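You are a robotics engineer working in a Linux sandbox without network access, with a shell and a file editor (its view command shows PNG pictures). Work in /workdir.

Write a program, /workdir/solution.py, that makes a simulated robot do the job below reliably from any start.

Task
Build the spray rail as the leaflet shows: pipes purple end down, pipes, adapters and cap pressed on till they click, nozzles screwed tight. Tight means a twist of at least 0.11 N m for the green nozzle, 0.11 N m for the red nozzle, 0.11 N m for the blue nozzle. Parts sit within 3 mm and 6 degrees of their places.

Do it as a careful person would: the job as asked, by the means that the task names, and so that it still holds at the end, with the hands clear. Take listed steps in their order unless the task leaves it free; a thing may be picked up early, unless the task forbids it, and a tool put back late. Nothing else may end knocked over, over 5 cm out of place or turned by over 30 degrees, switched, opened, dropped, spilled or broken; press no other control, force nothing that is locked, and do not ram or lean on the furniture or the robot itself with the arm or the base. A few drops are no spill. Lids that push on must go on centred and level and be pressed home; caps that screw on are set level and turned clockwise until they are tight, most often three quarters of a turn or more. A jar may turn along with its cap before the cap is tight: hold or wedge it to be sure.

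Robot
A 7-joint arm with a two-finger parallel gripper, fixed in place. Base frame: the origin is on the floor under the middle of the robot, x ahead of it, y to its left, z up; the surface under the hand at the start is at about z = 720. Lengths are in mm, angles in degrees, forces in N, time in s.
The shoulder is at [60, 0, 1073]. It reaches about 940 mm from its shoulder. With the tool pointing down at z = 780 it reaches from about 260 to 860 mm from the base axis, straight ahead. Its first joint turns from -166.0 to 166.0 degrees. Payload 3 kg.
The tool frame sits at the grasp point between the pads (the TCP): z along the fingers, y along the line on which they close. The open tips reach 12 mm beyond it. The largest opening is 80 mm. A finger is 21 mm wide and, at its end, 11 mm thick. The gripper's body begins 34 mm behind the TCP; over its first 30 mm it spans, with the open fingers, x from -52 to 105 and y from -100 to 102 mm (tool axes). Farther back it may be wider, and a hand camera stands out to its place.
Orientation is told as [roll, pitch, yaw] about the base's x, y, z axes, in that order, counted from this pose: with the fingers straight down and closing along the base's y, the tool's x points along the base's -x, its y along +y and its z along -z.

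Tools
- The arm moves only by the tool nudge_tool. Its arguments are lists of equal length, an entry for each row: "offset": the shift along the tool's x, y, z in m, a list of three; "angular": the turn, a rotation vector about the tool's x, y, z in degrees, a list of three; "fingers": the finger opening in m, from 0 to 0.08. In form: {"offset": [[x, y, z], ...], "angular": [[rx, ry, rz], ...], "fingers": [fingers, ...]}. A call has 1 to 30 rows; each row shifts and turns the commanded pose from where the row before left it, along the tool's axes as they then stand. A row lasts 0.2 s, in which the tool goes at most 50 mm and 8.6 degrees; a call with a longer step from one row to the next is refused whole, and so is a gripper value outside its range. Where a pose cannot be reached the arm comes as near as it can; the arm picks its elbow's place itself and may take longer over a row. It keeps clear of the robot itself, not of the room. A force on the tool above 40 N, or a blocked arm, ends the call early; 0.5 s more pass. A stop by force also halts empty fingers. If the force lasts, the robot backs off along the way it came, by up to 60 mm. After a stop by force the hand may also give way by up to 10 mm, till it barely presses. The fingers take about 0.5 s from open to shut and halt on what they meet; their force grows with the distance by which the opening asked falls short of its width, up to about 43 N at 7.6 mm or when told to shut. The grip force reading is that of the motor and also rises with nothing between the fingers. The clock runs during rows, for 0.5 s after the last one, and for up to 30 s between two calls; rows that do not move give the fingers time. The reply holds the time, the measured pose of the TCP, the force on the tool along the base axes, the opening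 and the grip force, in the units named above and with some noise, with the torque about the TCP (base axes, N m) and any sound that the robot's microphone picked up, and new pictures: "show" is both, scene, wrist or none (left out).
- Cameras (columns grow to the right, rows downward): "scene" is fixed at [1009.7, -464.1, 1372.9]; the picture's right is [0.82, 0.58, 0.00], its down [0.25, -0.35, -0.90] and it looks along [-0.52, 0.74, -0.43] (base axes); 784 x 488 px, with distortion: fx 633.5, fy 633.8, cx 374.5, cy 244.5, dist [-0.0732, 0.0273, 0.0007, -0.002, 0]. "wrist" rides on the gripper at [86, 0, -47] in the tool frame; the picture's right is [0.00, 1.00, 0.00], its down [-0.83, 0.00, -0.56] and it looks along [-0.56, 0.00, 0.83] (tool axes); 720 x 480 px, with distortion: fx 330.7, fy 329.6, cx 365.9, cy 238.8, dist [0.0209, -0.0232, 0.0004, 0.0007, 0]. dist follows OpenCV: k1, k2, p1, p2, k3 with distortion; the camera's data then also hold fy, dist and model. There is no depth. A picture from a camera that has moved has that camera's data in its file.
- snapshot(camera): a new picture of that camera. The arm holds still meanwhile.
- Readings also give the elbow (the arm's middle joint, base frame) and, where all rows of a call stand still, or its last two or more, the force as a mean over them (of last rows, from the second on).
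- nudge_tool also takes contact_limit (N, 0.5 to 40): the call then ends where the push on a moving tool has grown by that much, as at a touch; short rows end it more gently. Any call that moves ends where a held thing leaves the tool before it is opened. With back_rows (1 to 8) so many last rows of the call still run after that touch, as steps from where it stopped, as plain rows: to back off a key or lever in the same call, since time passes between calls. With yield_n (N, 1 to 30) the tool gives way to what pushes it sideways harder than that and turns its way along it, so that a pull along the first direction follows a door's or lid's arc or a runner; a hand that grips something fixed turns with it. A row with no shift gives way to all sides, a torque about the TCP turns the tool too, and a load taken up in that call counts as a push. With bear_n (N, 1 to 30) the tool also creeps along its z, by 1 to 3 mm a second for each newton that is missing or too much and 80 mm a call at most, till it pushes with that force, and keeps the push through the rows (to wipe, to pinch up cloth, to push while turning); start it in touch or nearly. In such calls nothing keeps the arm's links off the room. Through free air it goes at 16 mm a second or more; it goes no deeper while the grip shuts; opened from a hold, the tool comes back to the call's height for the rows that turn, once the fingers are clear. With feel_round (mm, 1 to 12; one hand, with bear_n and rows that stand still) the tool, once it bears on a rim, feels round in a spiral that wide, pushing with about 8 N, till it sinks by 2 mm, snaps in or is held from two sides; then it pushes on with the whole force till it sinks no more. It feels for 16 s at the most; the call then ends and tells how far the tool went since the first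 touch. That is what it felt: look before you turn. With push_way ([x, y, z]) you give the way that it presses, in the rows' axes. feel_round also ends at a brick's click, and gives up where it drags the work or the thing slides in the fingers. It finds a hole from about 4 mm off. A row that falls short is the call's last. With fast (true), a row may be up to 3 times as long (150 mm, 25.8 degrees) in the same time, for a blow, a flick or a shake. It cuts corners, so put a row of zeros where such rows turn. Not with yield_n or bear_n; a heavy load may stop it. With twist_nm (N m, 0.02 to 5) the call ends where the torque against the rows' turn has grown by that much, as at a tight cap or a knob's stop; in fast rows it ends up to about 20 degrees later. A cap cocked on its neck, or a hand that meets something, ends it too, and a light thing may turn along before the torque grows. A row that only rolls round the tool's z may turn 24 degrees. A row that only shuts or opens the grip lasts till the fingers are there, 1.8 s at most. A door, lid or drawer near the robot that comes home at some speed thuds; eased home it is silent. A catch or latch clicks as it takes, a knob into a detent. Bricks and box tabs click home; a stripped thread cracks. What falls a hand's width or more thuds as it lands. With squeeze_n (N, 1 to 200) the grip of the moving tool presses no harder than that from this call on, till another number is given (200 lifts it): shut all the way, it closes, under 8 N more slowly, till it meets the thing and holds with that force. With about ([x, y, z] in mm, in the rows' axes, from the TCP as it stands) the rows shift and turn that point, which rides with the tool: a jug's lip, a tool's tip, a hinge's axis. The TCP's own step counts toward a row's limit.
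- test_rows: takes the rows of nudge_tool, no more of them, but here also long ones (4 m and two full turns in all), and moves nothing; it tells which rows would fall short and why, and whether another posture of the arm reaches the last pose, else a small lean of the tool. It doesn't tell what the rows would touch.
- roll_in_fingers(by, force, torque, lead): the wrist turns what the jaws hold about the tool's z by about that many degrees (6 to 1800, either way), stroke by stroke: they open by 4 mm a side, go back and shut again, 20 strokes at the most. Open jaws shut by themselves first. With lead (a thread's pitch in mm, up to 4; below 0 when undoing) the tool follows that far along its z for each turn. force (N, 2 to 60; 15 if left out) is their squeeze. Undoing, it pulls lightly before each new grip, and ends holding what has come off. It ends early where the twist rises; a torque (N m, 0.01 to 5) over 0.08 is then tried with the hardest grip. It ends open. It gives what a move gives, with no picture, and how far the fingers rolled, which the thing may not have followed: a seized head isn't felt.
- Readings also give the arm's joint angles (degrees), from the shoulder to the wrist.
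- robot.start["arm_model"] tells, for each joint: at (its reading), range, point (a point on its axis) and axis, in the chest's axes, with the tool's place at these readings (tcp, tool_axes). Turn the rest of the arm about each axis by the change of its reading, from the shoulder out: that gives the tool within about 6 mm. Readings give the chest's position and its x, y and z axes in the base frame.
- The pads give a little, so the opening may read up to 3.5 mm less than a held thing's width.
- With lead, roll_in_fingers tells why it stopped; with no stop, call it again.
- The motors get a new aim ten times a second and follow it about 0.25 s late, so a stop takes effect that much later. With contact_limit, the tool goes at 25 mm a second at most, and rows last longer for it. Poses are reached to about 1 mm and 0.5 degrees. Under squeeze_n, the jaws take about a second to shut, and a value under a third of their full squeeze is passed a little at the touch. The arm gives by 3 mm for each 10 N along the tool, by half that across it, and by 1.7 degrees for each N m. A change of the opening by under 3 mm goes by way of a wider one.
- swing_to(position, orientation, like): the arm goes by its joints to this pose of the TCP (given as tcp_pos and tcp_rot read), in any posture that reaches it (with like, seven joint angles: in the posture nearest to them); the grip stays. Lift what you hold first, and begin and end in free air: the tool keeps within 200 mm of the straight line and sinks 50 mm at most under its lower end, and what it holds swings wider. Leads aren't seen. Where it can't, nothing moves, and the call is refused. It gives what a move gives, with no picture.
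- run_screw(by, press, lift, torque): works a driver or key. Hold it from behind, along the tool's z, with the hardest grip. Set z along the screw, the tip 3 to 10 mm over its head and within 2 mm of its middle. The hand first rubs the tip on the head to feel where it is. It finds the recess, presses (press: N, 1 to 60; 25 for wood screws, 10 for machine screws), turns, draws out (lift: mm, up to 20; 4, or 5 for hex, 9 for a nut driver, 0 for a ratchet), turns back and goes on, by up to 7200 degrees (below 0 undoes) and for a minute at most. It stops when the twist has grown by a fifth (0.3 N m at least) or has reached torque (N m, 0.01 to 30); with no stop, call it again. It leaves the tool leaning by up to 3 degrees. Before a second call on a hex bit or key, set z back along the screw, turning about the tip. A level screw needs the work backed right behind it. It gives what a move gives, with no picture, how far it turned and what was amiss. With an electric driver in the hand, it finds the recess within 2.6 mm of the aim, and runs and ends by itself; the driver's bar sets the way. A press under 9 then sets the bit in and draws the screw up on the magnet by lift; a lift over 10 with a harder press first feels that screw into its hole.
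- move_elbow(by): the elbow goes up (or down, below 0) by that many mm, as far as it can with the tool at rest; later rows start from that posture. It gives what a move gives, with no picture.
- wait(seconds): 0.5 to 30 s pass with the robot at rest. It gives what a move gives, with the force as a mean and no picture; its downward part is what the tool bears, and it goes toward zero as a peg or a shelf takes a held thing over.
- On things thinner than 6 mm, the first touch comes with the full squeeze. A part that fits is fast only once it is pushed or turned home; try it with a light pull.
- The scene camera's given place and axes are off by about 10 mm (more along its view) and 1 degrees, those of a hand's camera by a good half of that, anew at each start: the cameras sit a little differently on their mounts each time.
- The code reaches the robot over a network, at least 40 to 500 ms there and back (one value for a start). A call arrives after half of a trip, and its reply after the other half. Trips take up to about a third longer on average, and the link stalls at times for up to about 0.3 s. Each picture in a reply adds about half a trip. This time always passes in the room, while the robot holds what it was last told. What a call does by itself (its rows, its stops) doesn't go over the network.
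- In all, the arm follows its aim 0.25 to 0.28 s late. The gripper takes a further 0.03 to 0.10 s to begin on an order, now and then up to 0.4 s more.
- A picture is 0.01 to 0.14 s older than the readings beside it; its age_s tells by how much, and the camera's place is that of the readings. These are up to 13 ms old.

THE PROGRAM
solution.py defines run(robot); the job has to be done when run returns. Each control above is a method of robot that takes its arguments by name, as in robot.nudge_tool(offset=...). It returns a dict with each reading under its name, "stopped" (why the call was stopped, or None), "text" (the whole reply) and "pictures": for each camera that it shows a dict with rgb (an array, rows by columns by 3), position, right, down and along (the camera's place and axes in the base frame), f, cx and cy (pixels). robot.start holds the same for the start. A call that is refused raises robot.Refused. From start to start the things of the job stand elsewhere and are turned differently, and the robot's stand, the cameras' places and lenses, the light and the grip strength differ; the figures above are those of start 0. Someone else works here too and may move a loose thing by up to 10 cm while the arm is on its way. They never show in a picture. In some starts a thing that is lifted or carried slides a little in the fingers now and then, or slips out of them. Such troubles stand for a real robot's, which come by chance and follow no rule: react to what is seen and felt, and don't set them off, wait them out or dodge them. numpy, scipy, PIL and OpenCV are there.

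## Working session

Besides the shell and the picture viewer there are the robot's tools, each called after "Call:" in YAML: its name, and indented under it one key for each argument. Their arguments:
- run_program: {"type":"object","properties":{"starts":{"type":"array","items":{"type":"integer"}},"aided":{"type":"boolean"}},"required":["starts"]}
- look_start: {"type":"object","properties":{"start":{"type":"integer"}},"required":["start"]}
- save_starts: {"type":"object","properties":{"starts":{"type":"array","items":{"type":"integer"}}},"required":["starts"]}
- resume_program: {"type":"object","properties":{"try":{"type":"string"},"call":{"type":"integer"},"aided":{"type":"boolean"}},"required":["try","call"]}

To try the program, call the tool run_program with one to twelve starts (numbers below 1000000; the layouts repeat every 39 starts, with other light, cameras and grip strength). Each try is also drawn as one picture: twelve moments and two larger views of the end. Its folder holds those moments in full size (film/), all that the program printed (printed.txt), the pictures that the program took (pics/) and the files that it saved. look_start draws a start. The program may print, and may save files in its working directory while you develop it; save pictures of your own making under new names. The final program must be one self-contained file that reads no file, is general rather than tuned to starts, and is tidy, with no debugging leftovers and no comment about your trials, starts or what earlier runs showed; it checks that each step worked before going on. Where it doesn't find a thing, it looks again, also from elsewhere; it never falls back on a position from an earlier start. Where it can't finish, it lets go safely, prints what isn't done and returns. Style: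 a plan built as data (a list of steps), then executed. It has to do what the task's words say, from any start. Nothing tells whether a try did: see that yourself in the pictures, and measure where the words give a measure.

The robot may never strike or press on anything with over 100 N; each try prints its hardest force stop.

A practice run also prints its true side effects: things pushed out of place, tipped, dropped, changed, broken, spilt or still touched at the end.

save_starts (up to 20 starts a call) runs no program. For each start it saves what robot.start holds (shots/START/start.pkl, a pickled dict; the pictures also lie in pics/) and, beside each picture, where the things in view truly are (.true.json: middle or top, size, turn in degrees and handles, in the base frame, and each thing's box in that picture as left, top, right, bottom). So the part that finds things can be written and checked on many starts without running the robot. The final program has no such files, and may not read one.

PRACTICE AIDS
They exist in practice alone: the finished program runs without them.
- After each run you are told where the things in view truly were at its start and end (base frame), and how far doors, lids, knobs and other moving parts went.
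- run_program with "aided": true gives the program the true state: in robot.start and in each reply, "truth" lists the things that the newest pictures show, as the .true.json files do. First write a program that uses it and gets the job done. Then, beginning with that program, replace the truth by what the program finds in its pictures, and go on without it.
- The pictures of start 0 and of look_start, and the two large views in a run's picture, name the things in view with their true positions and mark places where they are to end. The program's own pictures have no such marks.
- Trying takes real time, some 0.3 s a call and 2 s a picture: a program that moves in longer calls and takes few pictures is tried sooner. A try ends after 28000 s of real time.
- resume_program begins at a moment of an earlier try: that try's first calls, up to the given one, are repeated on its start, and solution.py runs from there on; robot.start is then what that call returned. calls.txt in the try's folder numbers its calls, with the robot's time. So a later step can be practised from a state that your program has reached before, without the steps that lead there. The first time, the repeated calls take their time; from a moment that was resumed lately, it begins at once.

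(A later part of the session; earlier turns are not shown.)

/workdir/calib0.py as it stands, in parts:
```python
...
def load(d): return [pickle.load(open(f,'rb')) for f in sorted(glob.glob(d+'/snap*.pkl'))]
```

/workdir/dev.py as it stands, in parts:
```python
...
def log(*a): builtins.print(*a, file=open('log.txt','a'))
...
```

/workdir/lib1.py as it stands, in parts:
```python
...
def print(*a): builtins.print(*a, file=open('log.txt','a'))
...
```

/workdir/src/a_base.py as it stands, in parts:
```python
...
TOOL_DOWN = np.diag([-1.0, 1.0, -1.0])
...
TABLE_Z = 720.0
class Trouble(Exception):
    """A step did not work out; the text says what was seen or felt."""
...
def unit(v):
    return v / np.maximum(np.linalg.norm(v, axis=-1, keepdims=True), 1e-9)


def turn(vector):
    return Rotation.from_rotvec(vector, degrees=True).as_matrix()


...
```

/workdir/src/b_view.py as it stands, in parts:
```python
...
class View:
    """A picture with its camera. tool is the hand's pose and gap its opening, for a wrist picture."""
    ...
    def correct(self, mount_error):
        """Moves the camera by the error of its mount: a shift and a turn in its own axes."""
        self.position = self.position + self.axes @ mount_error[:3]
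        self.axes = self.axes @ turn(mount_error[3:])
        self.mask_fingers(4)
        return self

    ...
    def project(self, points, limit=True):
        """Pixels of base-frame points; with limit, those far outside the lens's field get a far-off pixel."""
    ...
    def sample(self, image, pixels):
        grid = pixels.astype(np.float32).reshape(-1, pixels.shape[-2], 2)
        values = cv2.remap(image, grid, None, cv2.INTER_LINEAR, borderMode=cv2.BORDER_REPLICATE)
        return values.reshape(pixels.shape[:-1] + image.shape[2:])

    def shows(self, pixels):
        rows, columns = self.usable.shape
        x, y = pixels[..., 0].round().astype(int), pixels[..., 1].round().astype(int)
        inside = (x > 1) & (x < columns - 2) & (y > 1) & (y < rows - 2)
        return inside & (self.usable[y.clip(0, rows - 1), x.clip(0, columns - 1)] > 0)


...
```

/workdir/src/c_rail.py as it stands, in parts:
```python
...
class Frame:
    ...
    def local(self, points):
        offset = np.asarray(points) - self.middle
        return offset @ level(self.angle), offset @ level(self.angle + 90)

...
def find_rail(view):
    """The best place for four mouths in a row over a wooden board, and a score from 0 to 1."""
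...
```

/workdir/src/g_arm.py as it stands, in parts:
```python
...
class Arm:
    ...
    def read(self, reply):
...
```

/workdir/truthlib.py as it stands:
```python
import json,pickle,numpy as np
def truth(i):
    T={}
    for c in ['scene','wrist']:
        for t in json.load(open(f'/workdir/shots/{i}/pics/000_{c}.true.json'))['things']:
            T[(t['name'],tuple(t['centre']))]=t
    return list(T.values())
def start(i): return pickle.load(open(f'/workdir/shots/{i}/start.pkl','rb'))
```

Call:
run_program:
  starts: [0,1,2,4,6,13,19,24]

```text
start 0: the program ran to its end; ended at 61 s after 40 calls; force stops 0; side effects: none; picture: runs/013_start0/film.png
truly, at the start (base frame, mm): yellow screen middle [656.0, 458.0, 733.0], turned -30.0 degrees; yellow screen middle [364.0, 451.0, 733.0], turned 51.0 degrees; yellow screen middle [741.0, 476.0, 733.0], turned -130.0 degrees; long riser middle [339.0, 847.0, 792.0], turned -50.0 degrees; short riser middle [97.0, 757.0, 757.0], turned 99.0 degrees; medium riser middle [426.0, 673.0, 770.0], turned -76.0 degrees; stub pipe middle [328.0, 366.0, 746.0], turned -171.0 degrees; black adapter middle [515.0, 609.0, 741.0], turned -25.0 degrees; purple adapter middle [415.0, 420.0, 741.0], turned 105.0 degrees; grey adapter middle [307.0, 537.0, 741.0], turned 112.0 degrees; green nozzle middle [656.0, 259.0, 731.0], turned 88.0 degrees; red nozzle middle [444.0, 292.0, 731.0], turned 46.0 degrees; blue nozzle middle [358.0, 566.0, 731.0], turned 107.0 degrees; flush cap middle [479.0, 389.0, 733.0], turned -48.0 degrees; screen board middle [594.0, 318.0, 729.0], turned -45.0 degrees
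truly, at the end (base frame, mm): yellow screen middle [656.0, 458.0, 733.0], turned -30.0 degrees; yellow screen middle [364.0, 451.0, 733.0], turned 51.0 degrees; yellow screen middle [741.0, 476.0, 733.0], turned -130.0 degrees; long riser middle [339.0, 847.0, 792.0], turned -50.0 degrees; short riser middle [97.0, 757.0, 757.0], turned 99.0 degrees; medium riser middle [426.0, 673.0, 770.0], turned -76.0 degrees; stub pipe middle [328.0, 366.0, 746.0], turned -171.0 degrees; black adapter middle [515.0, 609.0, 741.0], turned -25.0 degrees; purple adapter middle [415.0, 420.0, 741.0], turned 105.0 degrees; grey adapter middle [307.0, 537.0, 741.0], turned 112.0 degrees; green nozzle middle [656.0, 259.0, 731.0], turned 88.0 degrees; red nozzle middle [444.0, 292.0, 731.0], turned 46.0 degrees; blue nozzle middle [358.0, 566.0, 731.0], turned 107.0 degrees; flush cap middle [479.0, 389.0, 733.0], turned -48.0 degrees; spray rail leaflet middle [615.0, 742.0, 853.0], turned -40.0 degrees; screen board middle [594.0, 318.0, 729.0], turned -45.0 degrees

start 1: the program ran to its end; ended at 52 s after 40 calls; force stops 0; side effects: none; picture: runs/013_start1/film.png
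truly, at the start (base frame, mm): yellow screen middle [609.0, 468.0, 733.0], turned -42.0 degrees; yellow screen middle [431.0, 171.0, 733.0], turned -36.0 degrees; yellow screen middle [524.0, 486.0, 733.0], turned 26.0 degrees; long riser middle [248.0, 672.0, 792.0], turned -57.0 degrees; short riser middle [138.0, 836.0, 757.0], turned -89.0 degrees; medium riser middle [112.0, 447.0, 770.0], turned -81.0 degrees; stub pipe middle [331.0, 459.0, 746.0], turned -136.0 degrees; black adapter middle [29.0, 627.0, 741.0], turned 8.0 degrees; purple adapter middle [396.0, 246.0, 741.0], turned -155.0 degrees; grey adapter middle [352.0, 712.0, 741.0], turned 101.0 degrees; green nozzle middle [488.0, 166.0, 731.0], turned 62.0 degrees; red nozzle middle [717.0, 476.0, 731.0], turned 152.0 degrees; blue nozzle middle [613.0, 231.0, 731.0], turned 137.0 degrees; flush cap middle [355.0, 293.0, 733.0], turned 2.0 degrees; screen board middle [559.0, 283.0, 729.0], turned -45.0 degrees; blue tape spool middle [760.0, 117.0, 728.0], turned -45.0 degrees
truly, at the end (base frame, mm): yellow screen middle [609.0, 468.0, 733.0], turned -42.0 degrees; yellow screen middle [431.0, 171.0, 733.0], turned -36.0 degrees; yellow screen middle [524.0, 486.0, 733.0], turned 26.0 degrees; long riser middle [248.0, 672.0, 792.0], turned -57.0 degrees; short riser middle [138.0, 836.0, 757.0], turned -89.0 degrees; medium riser middle [112.0, 447.0, 770.0], turned -81.0 degrees; stub pipe middle [331.0, 459.0, 746.0], turned -136.0 degrees; black adapter middle [29.0, 627.0, 741.0], turned 8.0 degrees; purple adapter middle [396.0, 246.0, 741.0], turned -155.0 degrees; grey adapter middle [352.0, 712.0, 741.0], turned 101.0 degrees; green nozzle middle [488.0, 166.0, 731.0], turned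 62.0 degrees; red nozzle middle [717.0, 476.0, 731.0], turned 152.0 degrees; blue nozzle middle [613.0, 231.0, 731.0], turned 137.0 degrees; flush cap middle [355.0, 293.0, 733.0], turned 2.0 degrees; peg board middle [168.0, 619.0, 733.0], turned -57.0 degrees; spray rail leaflet middle [564.0, 726.0, 853.0], turned -48.0 degrees

start 2: the program ran to its end; ended at 51 s after 40 calls; force stops 0; side effects: none; picture: runs/013_start2/film.png
truly, at the start (base frame, mm): yellow screen middle [821.0, -45.0, 733.0], turned 131.0 degrees; yellow screen middle [502.0, -158.0, 733.0], turned 159.0 degrees; yellow screen middle [808.0, 3.0, 733.0], turned -93.0 degrees; long riser middle [730.0, 281.0, 792.0], turned -87.0 degrees; short riser middle [579.0, 206.0, 733.0], turned -172.0 degrees; medium riser middle [515.0, 383.0, 770.0], turned 164.0 degrees; stub pipe middle [815.0, 227.0, 746.0], turned -101.0 degrees; black adapter middle [538.0, -108.0, 741.0], turned 70.0 degrees; purple adapter middle [520.0, 153.0, 741.0], turned -10.0 degrees; grey adapter middle [470.0, -60.0, 741.0], turned 68.0 degrees; green nozzle middle [644.0, -89.0, 731.0], turned 59.0 degrees; red nozzle middle [573.0, -31.0, 731.0], turned 25.0 degrees; blue nozzle middle [622.0, 109.0, 731.0], turned 5.0 degrees; flush cap middle [593.0, -100.0, 733.0], turned -96.0 degrees; screen board middle [645.0, -295.0, 729.0], turned -90.0 degrees
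truly, at the end (base frame, mm): yellow screen middle [821.0, -45.0, 733.0], turned 131.0 degrees; yellow screen middle [502.0, -158.0, 733.0], turned 159.0 degrees; yellow screen middle [808.0, 3.0, 733.0], turned -93.0 degrees; long riser middle [730.0, 281.0, 792.0], turned -87.0 degrees; short riser middle [579.0, 206.0, 733.0], turned -172.0 degrees; medium riser middle [515.0, 383.0, 770.0], turned 164.0 degrees; stub pipe middle [815.0, 227.0, 746.0], turned -101.0 degrees; black adapter middle [538.0, -108.0, 741.0], turned 70.0 degrees; purple adapter middle [520.0, 153.0, 741.0], turned -10.0 degrees; grey adapter middle [470.0, -60.0, 741.0], turned 68.0 degrees; green nozzle middle [644.0, -89.0, 731.0], turned 59.0 degrees; red nozzle middle [573.0, -31.0, 731.0], turned 25.0 degrees; blue nozzle middle [622.0, 109.0, 731.0], turned 5.0 degrees; flush cap middle [593.0, -100.0, 733.0], turned -96.0 degrees; screen board middle [645.0, -295.0, 729.0], turned -90.0 degrees; peg board middle [634.0, 277.0, 733.0], turned -87.0 degrees

start 4: the program ran to its end; ended at 57 s after 40 calls; force stops 0; side effects: none; picture: runs/013_start4/film.png
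truly, at the start (base frame, mm): yellow screen middle [418.0, 321.0, 733.0], turned 154.0 degrees; yellow screen middle [515.0, 423.0, 733.0], turned 144.0 degrees; yellow screen middle [478.0, 166.0, 741.0], turned -47.0 degrees; long riser middle [292.0, 734.0, 792.0], turned -39.0 degrees; short riser middle [177.0, 720.0, 757.0], turned 94.0 degrees; medium riser middle [269.0, 445.0, 770.0], turned 160.0 degrees; stub pipe middle [191.0, 489.0, 746.0], turned 117.0 degrees; black adapter middle [472.0, 563.0, 741.0], turned 149.0 degrees; purple adapter middle [228.0, 322.0, 741.0], turned -105.0 degrees; grey adapter middle [26.0, 528.0, 741.0], turned -75.0 degrees; green nozzle middle [364.0, 370.0, 731.0], turned -75.0 degrees; red nozzle middle [288.0, 249.0, 731.0], turned 32.0 degrees; blue nozzle middle [373.0, 222.0, 731.0], turned -171.0 degrees; flush cap middle [685.0, 277.0, 733.0], turned 170.0 degrees; peg board middle [232.0, 660.0, 733.0], turned -39.0 degrees
truly, at the end (base frame, mm): yellow screen middle [418.0, 321.0, 733.0], turned 154.0 degrees; yellow screen middle [515.0, 423.0, 733.0], turned 144.0 degrees; yellow screen middle [478.0, 166.0, 741.0], turned -47.0 degrees; long riser middle [292.0, 734.0, 792.0], turned -39.0 degrees; short riser middle [177.0, 720.0, 757.0], turned 94.0 degrees; medium riser middle [269.0, 445.0, 770.0], turned 160.0 degrees; stub pipe middle [191.0, 489.0, 746.0], turned 117.0 degrees; black adapter middle [472.0, 563.0, 741.0], turned 149.0 degrees; purple adapter middle [228.0, 322.0, 741.0], turned -105.0 degrees; grey adapter middle [26.0, 528.0, 741.0], turned -75.0 degrees; green nozzle middle [364.0, 370.0, 731.0], turned -75.0 degrees; red nozzle middle [288.0, 249.0, 731.0], turned 32.0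 degrees; blue nozzle middle [373.0, 222.0, 731.0], turned -171.0 degrees; flush cap middle [685.0, 277.0, 733.0], turned 170.0 degrees; peg board middle [232.0, 660.0, 733.0], turned -39.0 degrees; spray rail leaflet middle [584.0, 654.0, 853.0], turned -44.0 degrees

start 6: the program ran to its end; ended at 51 s after 40 calls; force stops 0; side effects: none; picture: runs/013_start6/film.png
truly, at the start (base frame, mm): yellow screen middle [291.0, 338.0, 733.0], turned -105.0 degrees; yellow screen middle [413.0, 609.0, 733.0], turned -58.0 degrees; yellow screen middle [422.0, 533.0, 733.0], turned 111.0 degrees; long riser middle [110.0, 765.0, 792.0], turned -58.0 degrees; short riser middle [349.0, 632.0, 757.0], turned -22.0 degrees; medium riser middle [109.0, 629.0, 770.0], turned -59.0 degrees; stub pipe middle [56.0, 614.0, 746.0], turned -147.0 degrees; black adapter middle [234.0, 274.0, 741.0], turned -144.0 degrees; purple adapter middle [177.0, 838.0, 741.0], turned -130.0 degrees; grey adapter middle [174.0, 467.0, 741.0], turned -27.0 degrees; green nozzle middle [196.0, 404.0, 731.0], turned 137.0 degrees; red nozzle middle [316.0, 402.0, 731.0], turned -125.0 degrees; blue nozzle middle [491.0, 505.0, 731.0], turned 84.0 degrees; flush cap middle [425.0, 387.0, 733.0], turned 173.0 degrees; screen board middle [452.0, 318.0, 729.0], turned -45.0 degrees; spray rail leaflet middle [477.0, 726.0, 853.0], turned -43.0 degrees
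truly, at the end (base frame, mm): yellow screen middle [291.0, 338.0, 733.0], turned -105.0 degrees; yellow screen middle [413.0, 609.0, 733.0], turned -58.0 degrees; yellow screen middle [422.0, 533.0, 733.0], turned 111.0 degrees; long riser middle [110.0, 765.0, 792.0], turned -58.0 degrees; short riser middle [349.0, 632.0, 757.0], turned -22.0 degrees; medium riser middle [109.0, 629.0, 770.0], turned -59.0 degrees; stub pipe middle [56.0, 614.0, 746.0], turned -147.0 degrees; black adapter middle [234.0, 274.0, 741.0], turned -144.0 degrees; purple adapter middle [177.0, 838.0, 741.0], turned -130.0 degrees; grey adapter middle [174.0, 467.0, 741.0], turned -27.0 degrees; green nozzle middle [196.0, 404.0, 731.0], turned 137.0 degrees; red nozzle middle [316.0, 402.0, 731.0], turned -125.0 degrees; blue nozzle middle [491.0, 505.0, 731.0], turned 84.0 degrees; flush cap middle [425.0, 387.0, 733.0], turned 173.0 degrees; spray rail leaflet middle [477.0, 726.0, 853.0], turned -43.0 degrees; screen board middle [452.0, 318.0, 729.0], turned -45.0 degrees

start 13: the program ran to its end; ended at 64 s after 40 calls; force stops 0; side effects: none; picture: runs/013_start13/film.png
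truly, at the start (base frame, mm): yellow screen middle [393.0, 287.0, 733.0], turned -95.0 degrees; yellow screen middle [408.0, 369.0, 733.0], turned 147.0 degrees; yellow screen middle [521.0, 444.0, 733.0], turned 166.0 degrees; long riser middle [256.0, 706.0, 792.0], turned -42.0 degrees; short riser middle [161.0, 695.0, 733.0], turned -148.0 degrees; medium riser middle [219.0, 409.0, 770.0], turned 146.0 degrees; stub pipe middle [51.0, 660.0, 746.0], turned -176.0 degrees; black adapter middle [579.0, 403.0, 741.0], turned -78.0 degrees; purple adapter middle [157.0, 393.0, 741.0], turned -53.0 degrees; grey adapter middle [117.0, 686.0, 741.0], turned -147.0 degrees; green nozzle middle [393.0, 212.0, 731.0], turned -158.0 degrees; red nozzle middle [211.0, 523.0, 731.0], turned 68.0 degrees; blue nozzle middle [326.0, 458.0, 731.0], turned 156.0 degrees; flush cap middle [622.0, 336.0, 733.0], turned -81.0 degrees
truly, at the end (base frame, mm): yellow screen middle [393.0, 287.0, 733.0], turned -95.0 degrees; yellow screen middle [408.0, 369.0, 733.0], turned 147.0 degrees; yellow screen middle [521.0, 444.0, 733.0], turned 166.0 degrees; long riser middle [256.0, 706.0, 792.0], turned -42.0 degrees; short riser middle [161.0, 695.0, 733.0], turned -148.0 degrees; medium riser middle [219.0, 409.0, 770.0], turned 146.0 degrees; stub pipe middle [51.0, 660.0, 746.0], turned -176.0 degrees; black adapter middle [579.0, 403.0, 741.0], turned -78.0 degrees; purple adapter middle [157.0, 393.0, 741.0], turned -53.0 degrees; grey adapter middle [117.0, 686.0, 741.0], turned -147.0 degrees; green nozzle middle [393.0, 212.0, 731.0], turned -158.0 degrees; red nozzle middle [211.0, 523.0, 731.0], turned 68.0 degrees; blue nozzle middle [326.0, 458.0, 731.0],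 turned 156.0 degrees; flush cap middle [622.0, 336.0, 733.0], turned -81.0 degrees; peg board middle [192.0, 635.0, 733.0], turned -42.0 degrees; screen board middle [523.0, 248.0, 729.0], turned -45.0 degrees

start 19: the program ran to its end; ended at 66 s after 40 calls; force stops 0; side effects: none; picture: runs/013_start19/film.png
truly, at the start (base frame, mm): yellow screen middle [346.0, -356.0, 733.0], turned -90.0 degrees; yellow screen middle [376.0, -312.0, 733.0], turned -114.0 degrees; yellow screen middle [224.0, -419.0, 733.0], turned 2.0 degrees; long riser middle [806.0, -280.0, 792.0], turned -129.0 degrees; short riser middle [700.0, -78.0, 757.0], turned 91.0 degrees; medium riser middle [529.0, -112.0, 770.0], turned -79.0 degrees; stub pipe middle [628.0, -413.0, 746.0], turned -14.0 degrees; black adapter middle [559.0, -165.0, 741.0], turned -41.0 degrees; purple adapter middle [428.0, -133.0, 741.0], turned 121.0 degrees; grey adapter middle [700.0, -327.0, 741.0], turned -4.0 degrees; green nozzle middle [343.0, -466.0, 731.0], turned -41.0 degrees; red nozzle middle [282.0, -315.0, 731.0], turned 158.0 degrees; blue nozzle middle [449.0, -256.0, 731.0], turned -47.0 degrees; flush cap middle [323.0, -400.0, 733.0], turned 143.0 degrees
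truly, at the end (base frame, mm): yellow screen middle [346.0, -356.0, 733.0], turned -90.0 degrees; yellow screen middle [376.0, -312.0, 733.0], turned -114.0 degrees; yellow screen middle [224.0, -419.0, 733.0], turned 2.0 degrees; long riser middle [806.0, -280.0, 792.0], turned -129.0 degrees; short riser middle [700.0, -78.0, 757.0], turned 91.0 degrees; medium riser middle [529.0, -112.0, 770.0], turned -79.0 degrees; stub pipe middle [628.0, -413.0, 746.0], turned -14.0 degrees; black adapter middle [559.0, -165.0, 741.0], turned -41.0 degrees; purple adapter middle [428.0, -133.0, 741.0], turned 121.0 degrees; grey adapter middle [700.0, -327.0, 741.0], turned -4.0 degrees; green nozzle middle [343.0, -466.0, 731.0], turned -41.0 degrees; red nozzle middle [282.0, -315.0, 731.0], turned 158.0 degrees; blue nozzle middle [449.0, -256.0, 731.0], turned -47.0 degrees; flush cap middle [323.0, -400.0, 733.0], turned 143.0 degrees; spray rail leaflet middle [649.0, -595.0, 853.0], turned -133.0 degrees; screen board middle [283.0, -559.0, 729.0], turned -135.0 degrees

start 24: the program ran to its end; ended at 52 s after 40 calls; force stops 0; side effects: none; picture: runs/013_start24/film.png
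truly, at the start (base frame, mm): yellow screen middle [464.0, 216.0, 733.0], turned 81.0 degrees; yellow screen middle [594.0, 254.0, 733.0], turned 2.0 degrees; yellow screen middle [583.0, 387.0, 733.0], turned 42.0 degrees; long riser middle [282.0, 656.0, 792.0], turned -40.0 degrees; short riser middle [149.0, 662.0, 757.0], turned 107.0 degrees; medium riser middle [166.0, 427.0, 770.0], turned 104.0 degrees; stub pipe middle [273.0, 395.0, 746.0], turned -129.0 degrees; black adapter middle [307.0, 470.0, 741.0], turned 155.0 degrees; purple adapter middle [280.0, 323.0, 741.0], turned 179.0 degrees; grey adapter middle [477.0, 519.0, 741.0], turned 134.0 degrees; green nozzle middle [477.0, 277.0, 731.0], turned -117.0 degrees; red nozzle middle [396.0, 209.0, 731.0], turned -131.0 degrees; blue nozzle middle [193.0, 355.0, 731.0], turned 94.0 degrees; flush cap middle [712.0, 326.0, 733.0], turned 67.0 degrees; screen board middle [594.0, 177.0, 729.0], turned -45.0 degrees; blue tape spool middle [795.0, 11.0, 728.0], turned -45.0 degrees
truly, at the end (base frame, mm): yellow screen middle [464.0, 216.0, 733.0], turned 81.0 degrees; yellow screen middle [594.0, 254.0, 733.0], turned 2.0 degrees; yellow screen middle [583.0, 387.0, 733.0], turned 42.0 degrees; long riser middle [282.0, 656.0, 792.0], turned -40.0 degrees; short riser middle [149.0, 662.0, 757.0], turned 107.0 degrees; medium riser middle [166.0, 427.0, 770.0], turned 104.0 degrees; stub pipe middle [273.0, 395.0, 746.0], turned -129.0 degrees; black adapter middle [307.0, 470.0, 741.0], turned 155.0 degrees; purple adapter middle [280.0, 323.0, 741.0], turned 179.0 degrees; grey adapter middle [477.0, 519.0, 741.0], turned 134.0 degrees; green nozzle middle [477.0, 277.0, 731.0], turned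 -117.0 degrees; red nozzle middle [396.0, 209.0, 731.0], turned -131.0 degrees; blue nozzle middle [193.0, 355.0, 731.0], turned 94.0 degrees; flush cap middle [712.0, 326.0, 733.0], turned 67.0 degrees; screen board middle [594.0, 177.0, 729.0], turned -45.0 degrees; spray rail leaflet middle [616.0, 638.0, 853.0], turned -55.0 degrees
```

```bash
cd /workdir
cat > src/d_calib.py <<'EOF'
# ---------------------------------------------------------------- the hand camera's mount

def features(view):
    """Sight lines, descriptions and sizes of the corners and spots in a picture."""
    grey = cv2.cvtColor(view.rgb, cv2.COLOR_RGB2GRAY)
    finder = cv2.SIFT_create(1500, contrastThreshold=0.015, enable_precise_upscale=True)
    spots, looks = finder.detectAndCompute(grey, view.usable)
    if len(spots) < 2:
        raise Trouble("the hand's camera shows nothing")
    return (view.rays([spot.pt for spot in spots]), np.sqrt(looks / looks.sum(1, keepdims=True)),
            np.array([spot.size for spot in spots]))


class Matches:
    """Spots that show in two pictures each."""

    def __init__(self, views):
        found = [features(view) for view in views]
        pairs = []
        for i, j in zip(*np.triu_indices(len(views), 1)):
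            if np.linalg.norm(views[i].position - views[j].position) > 40:
                likeness = found[i][1] @ found[j][1].T
                other, (second, best) = likeness.argmax(1), np.sort(likeness, 1)[:, -2:].T
                mutual = likeness.argmax(0)[other] == np.arange(len(other))
                for k in np.nonzero(mutual & (1 - best < 0.7 * (1 - second)))[0]:
                    pairs.append([i, j, *found[i][0][k], *found[j][0][other[k]], found[i][2][k]])
        if len(pairs) < 100:
            raise Trouble("the pictures have too little in common to calibrate the camera")
        pairs = np.array(pairs)
        self.index = pairs[:, :2].astype(int).T
        self.rays = np.stack([pairs[:, 2:5], pairs[:, 5:8]])
        self.weight = views[0].lens[0, 0] / np.hypot(1, pairs[:, 8] / 6)
        self.axes = np.array([view.axes for view in views])
        self.positions = np.array([view.position for view in views])

    def sight_lines(self, mount_error):
        axes = (self.axes @ turn(mount_error[3:]))[self.index]
        origins = (self.positions + self.axes @ mount_error[:3])[self.index]
        return origins, np.einsum("snij,snj->sni", axes, self.rays), axes

    def misses(self, mount_error):
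        """By how many pixels each pair of sight lines fails to meet."""
        origins, rays, axes = self.sight_lines(mount_error)
        normals = np.cross(origins[1] - origins[0], rays[::-1])
        slopes = np.einsum("snij,sni->snj", axes, normals)[..., :2]
        return self.weight * (rays[0] * normals[0]).sum(1) / np.sqrt((slopes ** 2).sum((0, 2)) + 1e-9)

    def mount_error(self):
        error = np.zeros(6)
        for tolerance in (4, 1.5, 0.5, 0.3):
            error = least_squares(self.misses, error, loss="cauchy", f_scale=tolerance).x
        return error

    def points(self, mount_error):
        """Where the sight lines meet, for the pairs that agree."""
        origins, rays, _ = self.sight_lines(mount_error)
        rays = unit(rays)
        normal = np.cross(rays[0], rays[1])
        spread = (normal ** 2).sum(1)
        depth = (np.cross(origins[1] - origins[0], rays[1]) * normal).sum(1) / np.maximum(spread, 1e-9)
        good = (np.abs(self.misses(mount_error)) < 0.7) & (spread > 0.03) & (depth > 100)
        return (origins[0] + depth[:, None] * rays[0])[good]


EOF
cat > devlib.py <<'EOF'
import glob,pickle,time,sys,os
for _f in sorted(glob.glob('/workdir/src/*.py')): exec(compile(open(_f).read(),_f,'exec'))
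from truthlib import truth as truth0, start as start0
def loadview(f):
    d=pickle.load(open(f,'rb')); p=d['pic']; p['rgb']=cv2.imdecode(p['rgb'],1)
    v=View(p,(np.array(d['tcp_pos'],float),Rotation.from_euler('xyz',d['tcp_rot'],degrees=True).as_matrix()@TOOL_DOWN),d['finger_gap']); v.truth=d['truth']; return v
def loadviews(d,n=None): return [loadview(f) for f in sorted(glob.glob(d+'/v[0-9]*.pkl'))[:n]]
def mount(d,n=11):
    f=d+'/mount.npy'
    if not os.path.exists(f): np.save(f,Matches(loadviews(d,n)).mount_error())
    return np.load(f)
def calibrated(d,n=11): 
    e=mount(d); return [v.correct(e) for v in loadviews(d,n)]
def grid(ims,n):
    ims=list(ims)
    while len(ims)%n: ims.append(ims[0]*0)
    return np.vstack([np.hstack(ims[i:i+n]) for i in range(0,len(ims),n)])
def save(im,name='m'): cv2.imwrite(f'/workdir/v/{name}.png',np.ascontiguousarray(im[...,::-1]))
SETS=[f'/workdir/runs/013_start{i}' for i in (0,1,2,4,6,13,19,24)]
np.set_printoptions(suppress=True,linewidth=200,precision=2)
EOF
cat > t1.py <<'EOF'
exec(open('devlib.py').read())
ims=[]
for d in SETS:
    V=loadviews(d); t=time.time(); M=Matches(V); e=M.mount_error(); t=time.time()-t
    s,rail=find_rail(V[0].correct(e))
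    V=loadviews(d)
    print(d[-3:],e,(abs(M.misses(e))<1).sum(),Matches(V[0::2]).mount_error()-e,Matches(V[1::2]).mount_error()-e,'%.1fs'%t,round(s,2))
    V=calibrated(d)
    G=rail.grid((-640,560),(-420,520),2.7,TABLE_Z+4)
    st=[]
    for v in V:
        px=v.project(G); im=v.sample(v.rgb,px).astype('f4'); im[~v.shows(px)]=np.nan; st.append(im)
    im=np.nan_to_num(np.nanmedian(st,0)).astype('u1')
    P=M.points(e); u,w=rail.local(P)
    for a,b,z in zip(u,w,P[:,2]):
        if z>760 and z<1000 and abs(a)<640 and -420<b<520: cv2.circle(im,(int((a+640)/2.7),int((b+420)/2.7)),1,(255,0,0),-1)
    ims.append(im[::-1])
save(grid(ims,4))
EOF
rm v/m.png; python3 t1.py 2>&1 | grep -v -i warn
```

```text
  im=np.nan_to_num(np.nanmedian(st,0)).astype('u1')
rt0 [-4.36 -0.63 -2.68  0.24 -0.14  0.42] 1952 [ 0.19 -0.37  0.92  0.02 -0.02  0.17] [ 0.06  0.32 -3.17 -0.13 -0.03 -0.1 ] 2.6s 0.99
rt1 [-0.37 -0.81  3.72 -0.31  0.15 -0.2 ] 1507 [-0.07 -0.11  1.25  0.    0.01 -0.2 ] [ 0.13  1.1  -3.31  0.01 -0.05 -0.01] 2.3s 1.0
rt2 [-1.78 -4.14  2.66  0.03 -0.44  0.3 ] 2124 [ 0.35  2.09 -1.16  0.05 -0.03  0.12] [ 0.84  2.29 -4.33 -0.   -0.06 -0.04] 2.4s 1.0
rt4 [ 1.94 -0.59  4.99  0.61  0.27  0.01] 1686 [ 0.23 -0.33  1.02 -0.02 -0.01  0.05] [-0.56  0.12  1.19  0.02  0.04 -0.01] 2.1s 1.0
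rt6 [-1.21 -0.17  0.4   0.35  0.28 -0.21] 1625 [-0.21  0.12  0.28  0.02  0.04 -0.02] [-0.07 -0.86 -0.14 -0.12 -0.02 -0.02] 2.4s 1.0
t13 [-0.66  1.67 -1.26  0.42  0.15 -0.21] 1707 [-0.   -0.14  0.32  0.    0.   -0.02] [ 0.17 -0.37 -1.01 -0.12 -0.04  0.02] 2.6s 0.77
t19 [ 2.11 -1.59 -0.81 -0.06 -0.48  0.17] 1562 [ 0.1  -0.42 -0.32 -0.05 -0.    0.06] [-0.16 -0.19 -0.14 -0.01  0.01 -0.02] 2.3s 0.99
t24 [ 8.92  1.28  5.1  -0.22  0.17 -0.06] 1248 [-0.14  0.06  0.92  0.    0.02 -0.04] [-18.04  88.15  25.46  13.06   2.48   1.05] 2.1s 0.99
```

View /workdir/v/m.png

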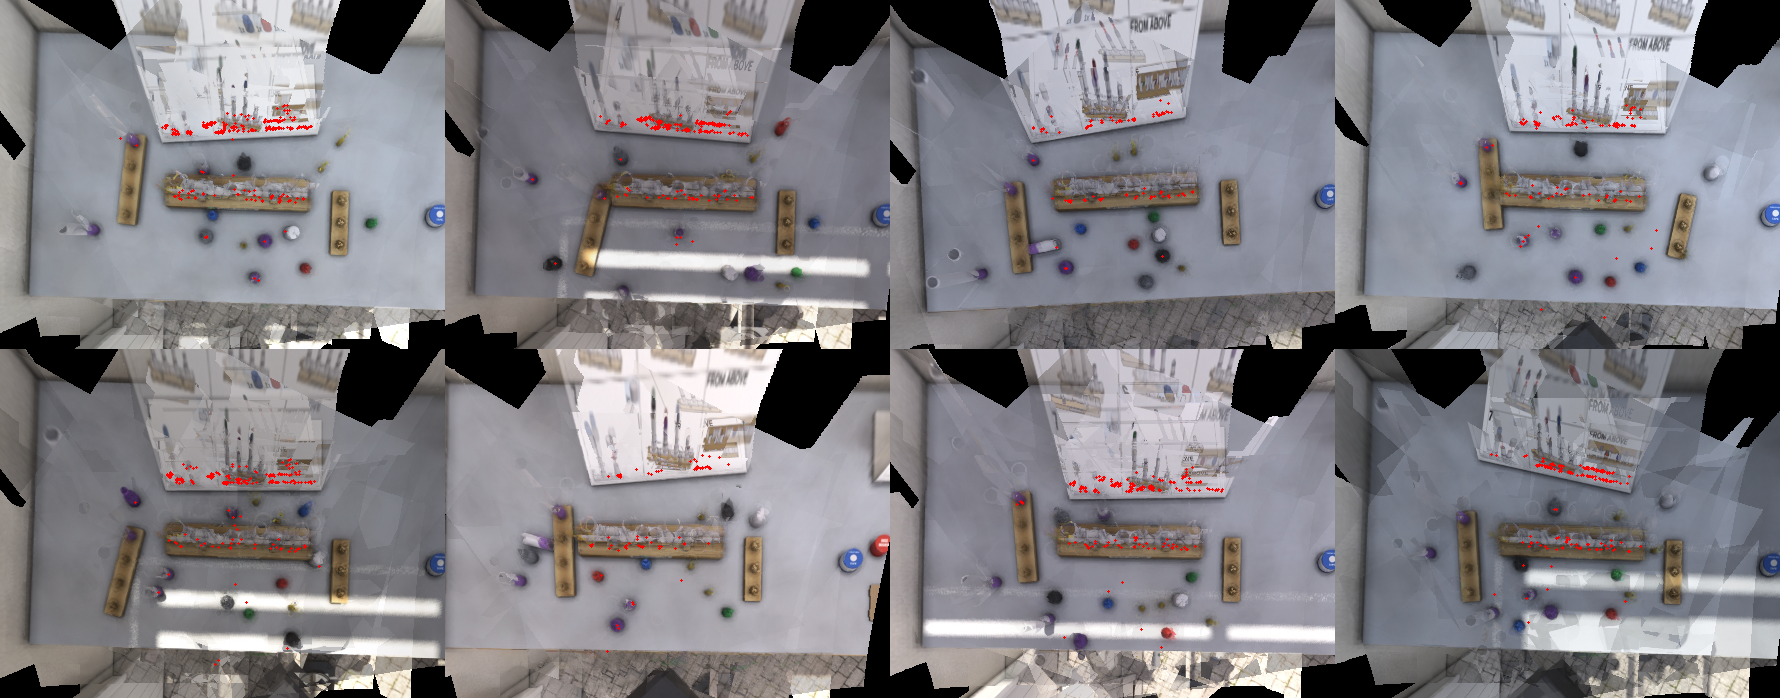

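```bash
cd /workdir; ls; ls src runs; wc -l src/* dev.py devlib.py
```

```text
V0.pkl
calib0.py
cam0.py
dev.py
devlib.py
exp_head.py
lib0.py
lib1.py
meas.py
pics
runs
shots
solution.py
src
start0
t1.py
t_rail.py
truthlib.py
v
runs:
002_start1
004_start0
005_start0
005_start17
006_start0
007_start0
008_start0
009_start0
010_start0
011_start0
012_start0
013_start0
013_start1
013_start13
013_start19
013_start2
013_start24
013_start4
013_start6

src:
a_base.py
b_view.py
c_rail.py
d_calib.py
g_arm.py
   82 src/a_base.py
   90 src/b_view.py
   71 src/c_rail.py
   64 src/d_calib.py
   97 src/g_arm.py
   30 dev.py
   20 devlib.py
  454 total
```

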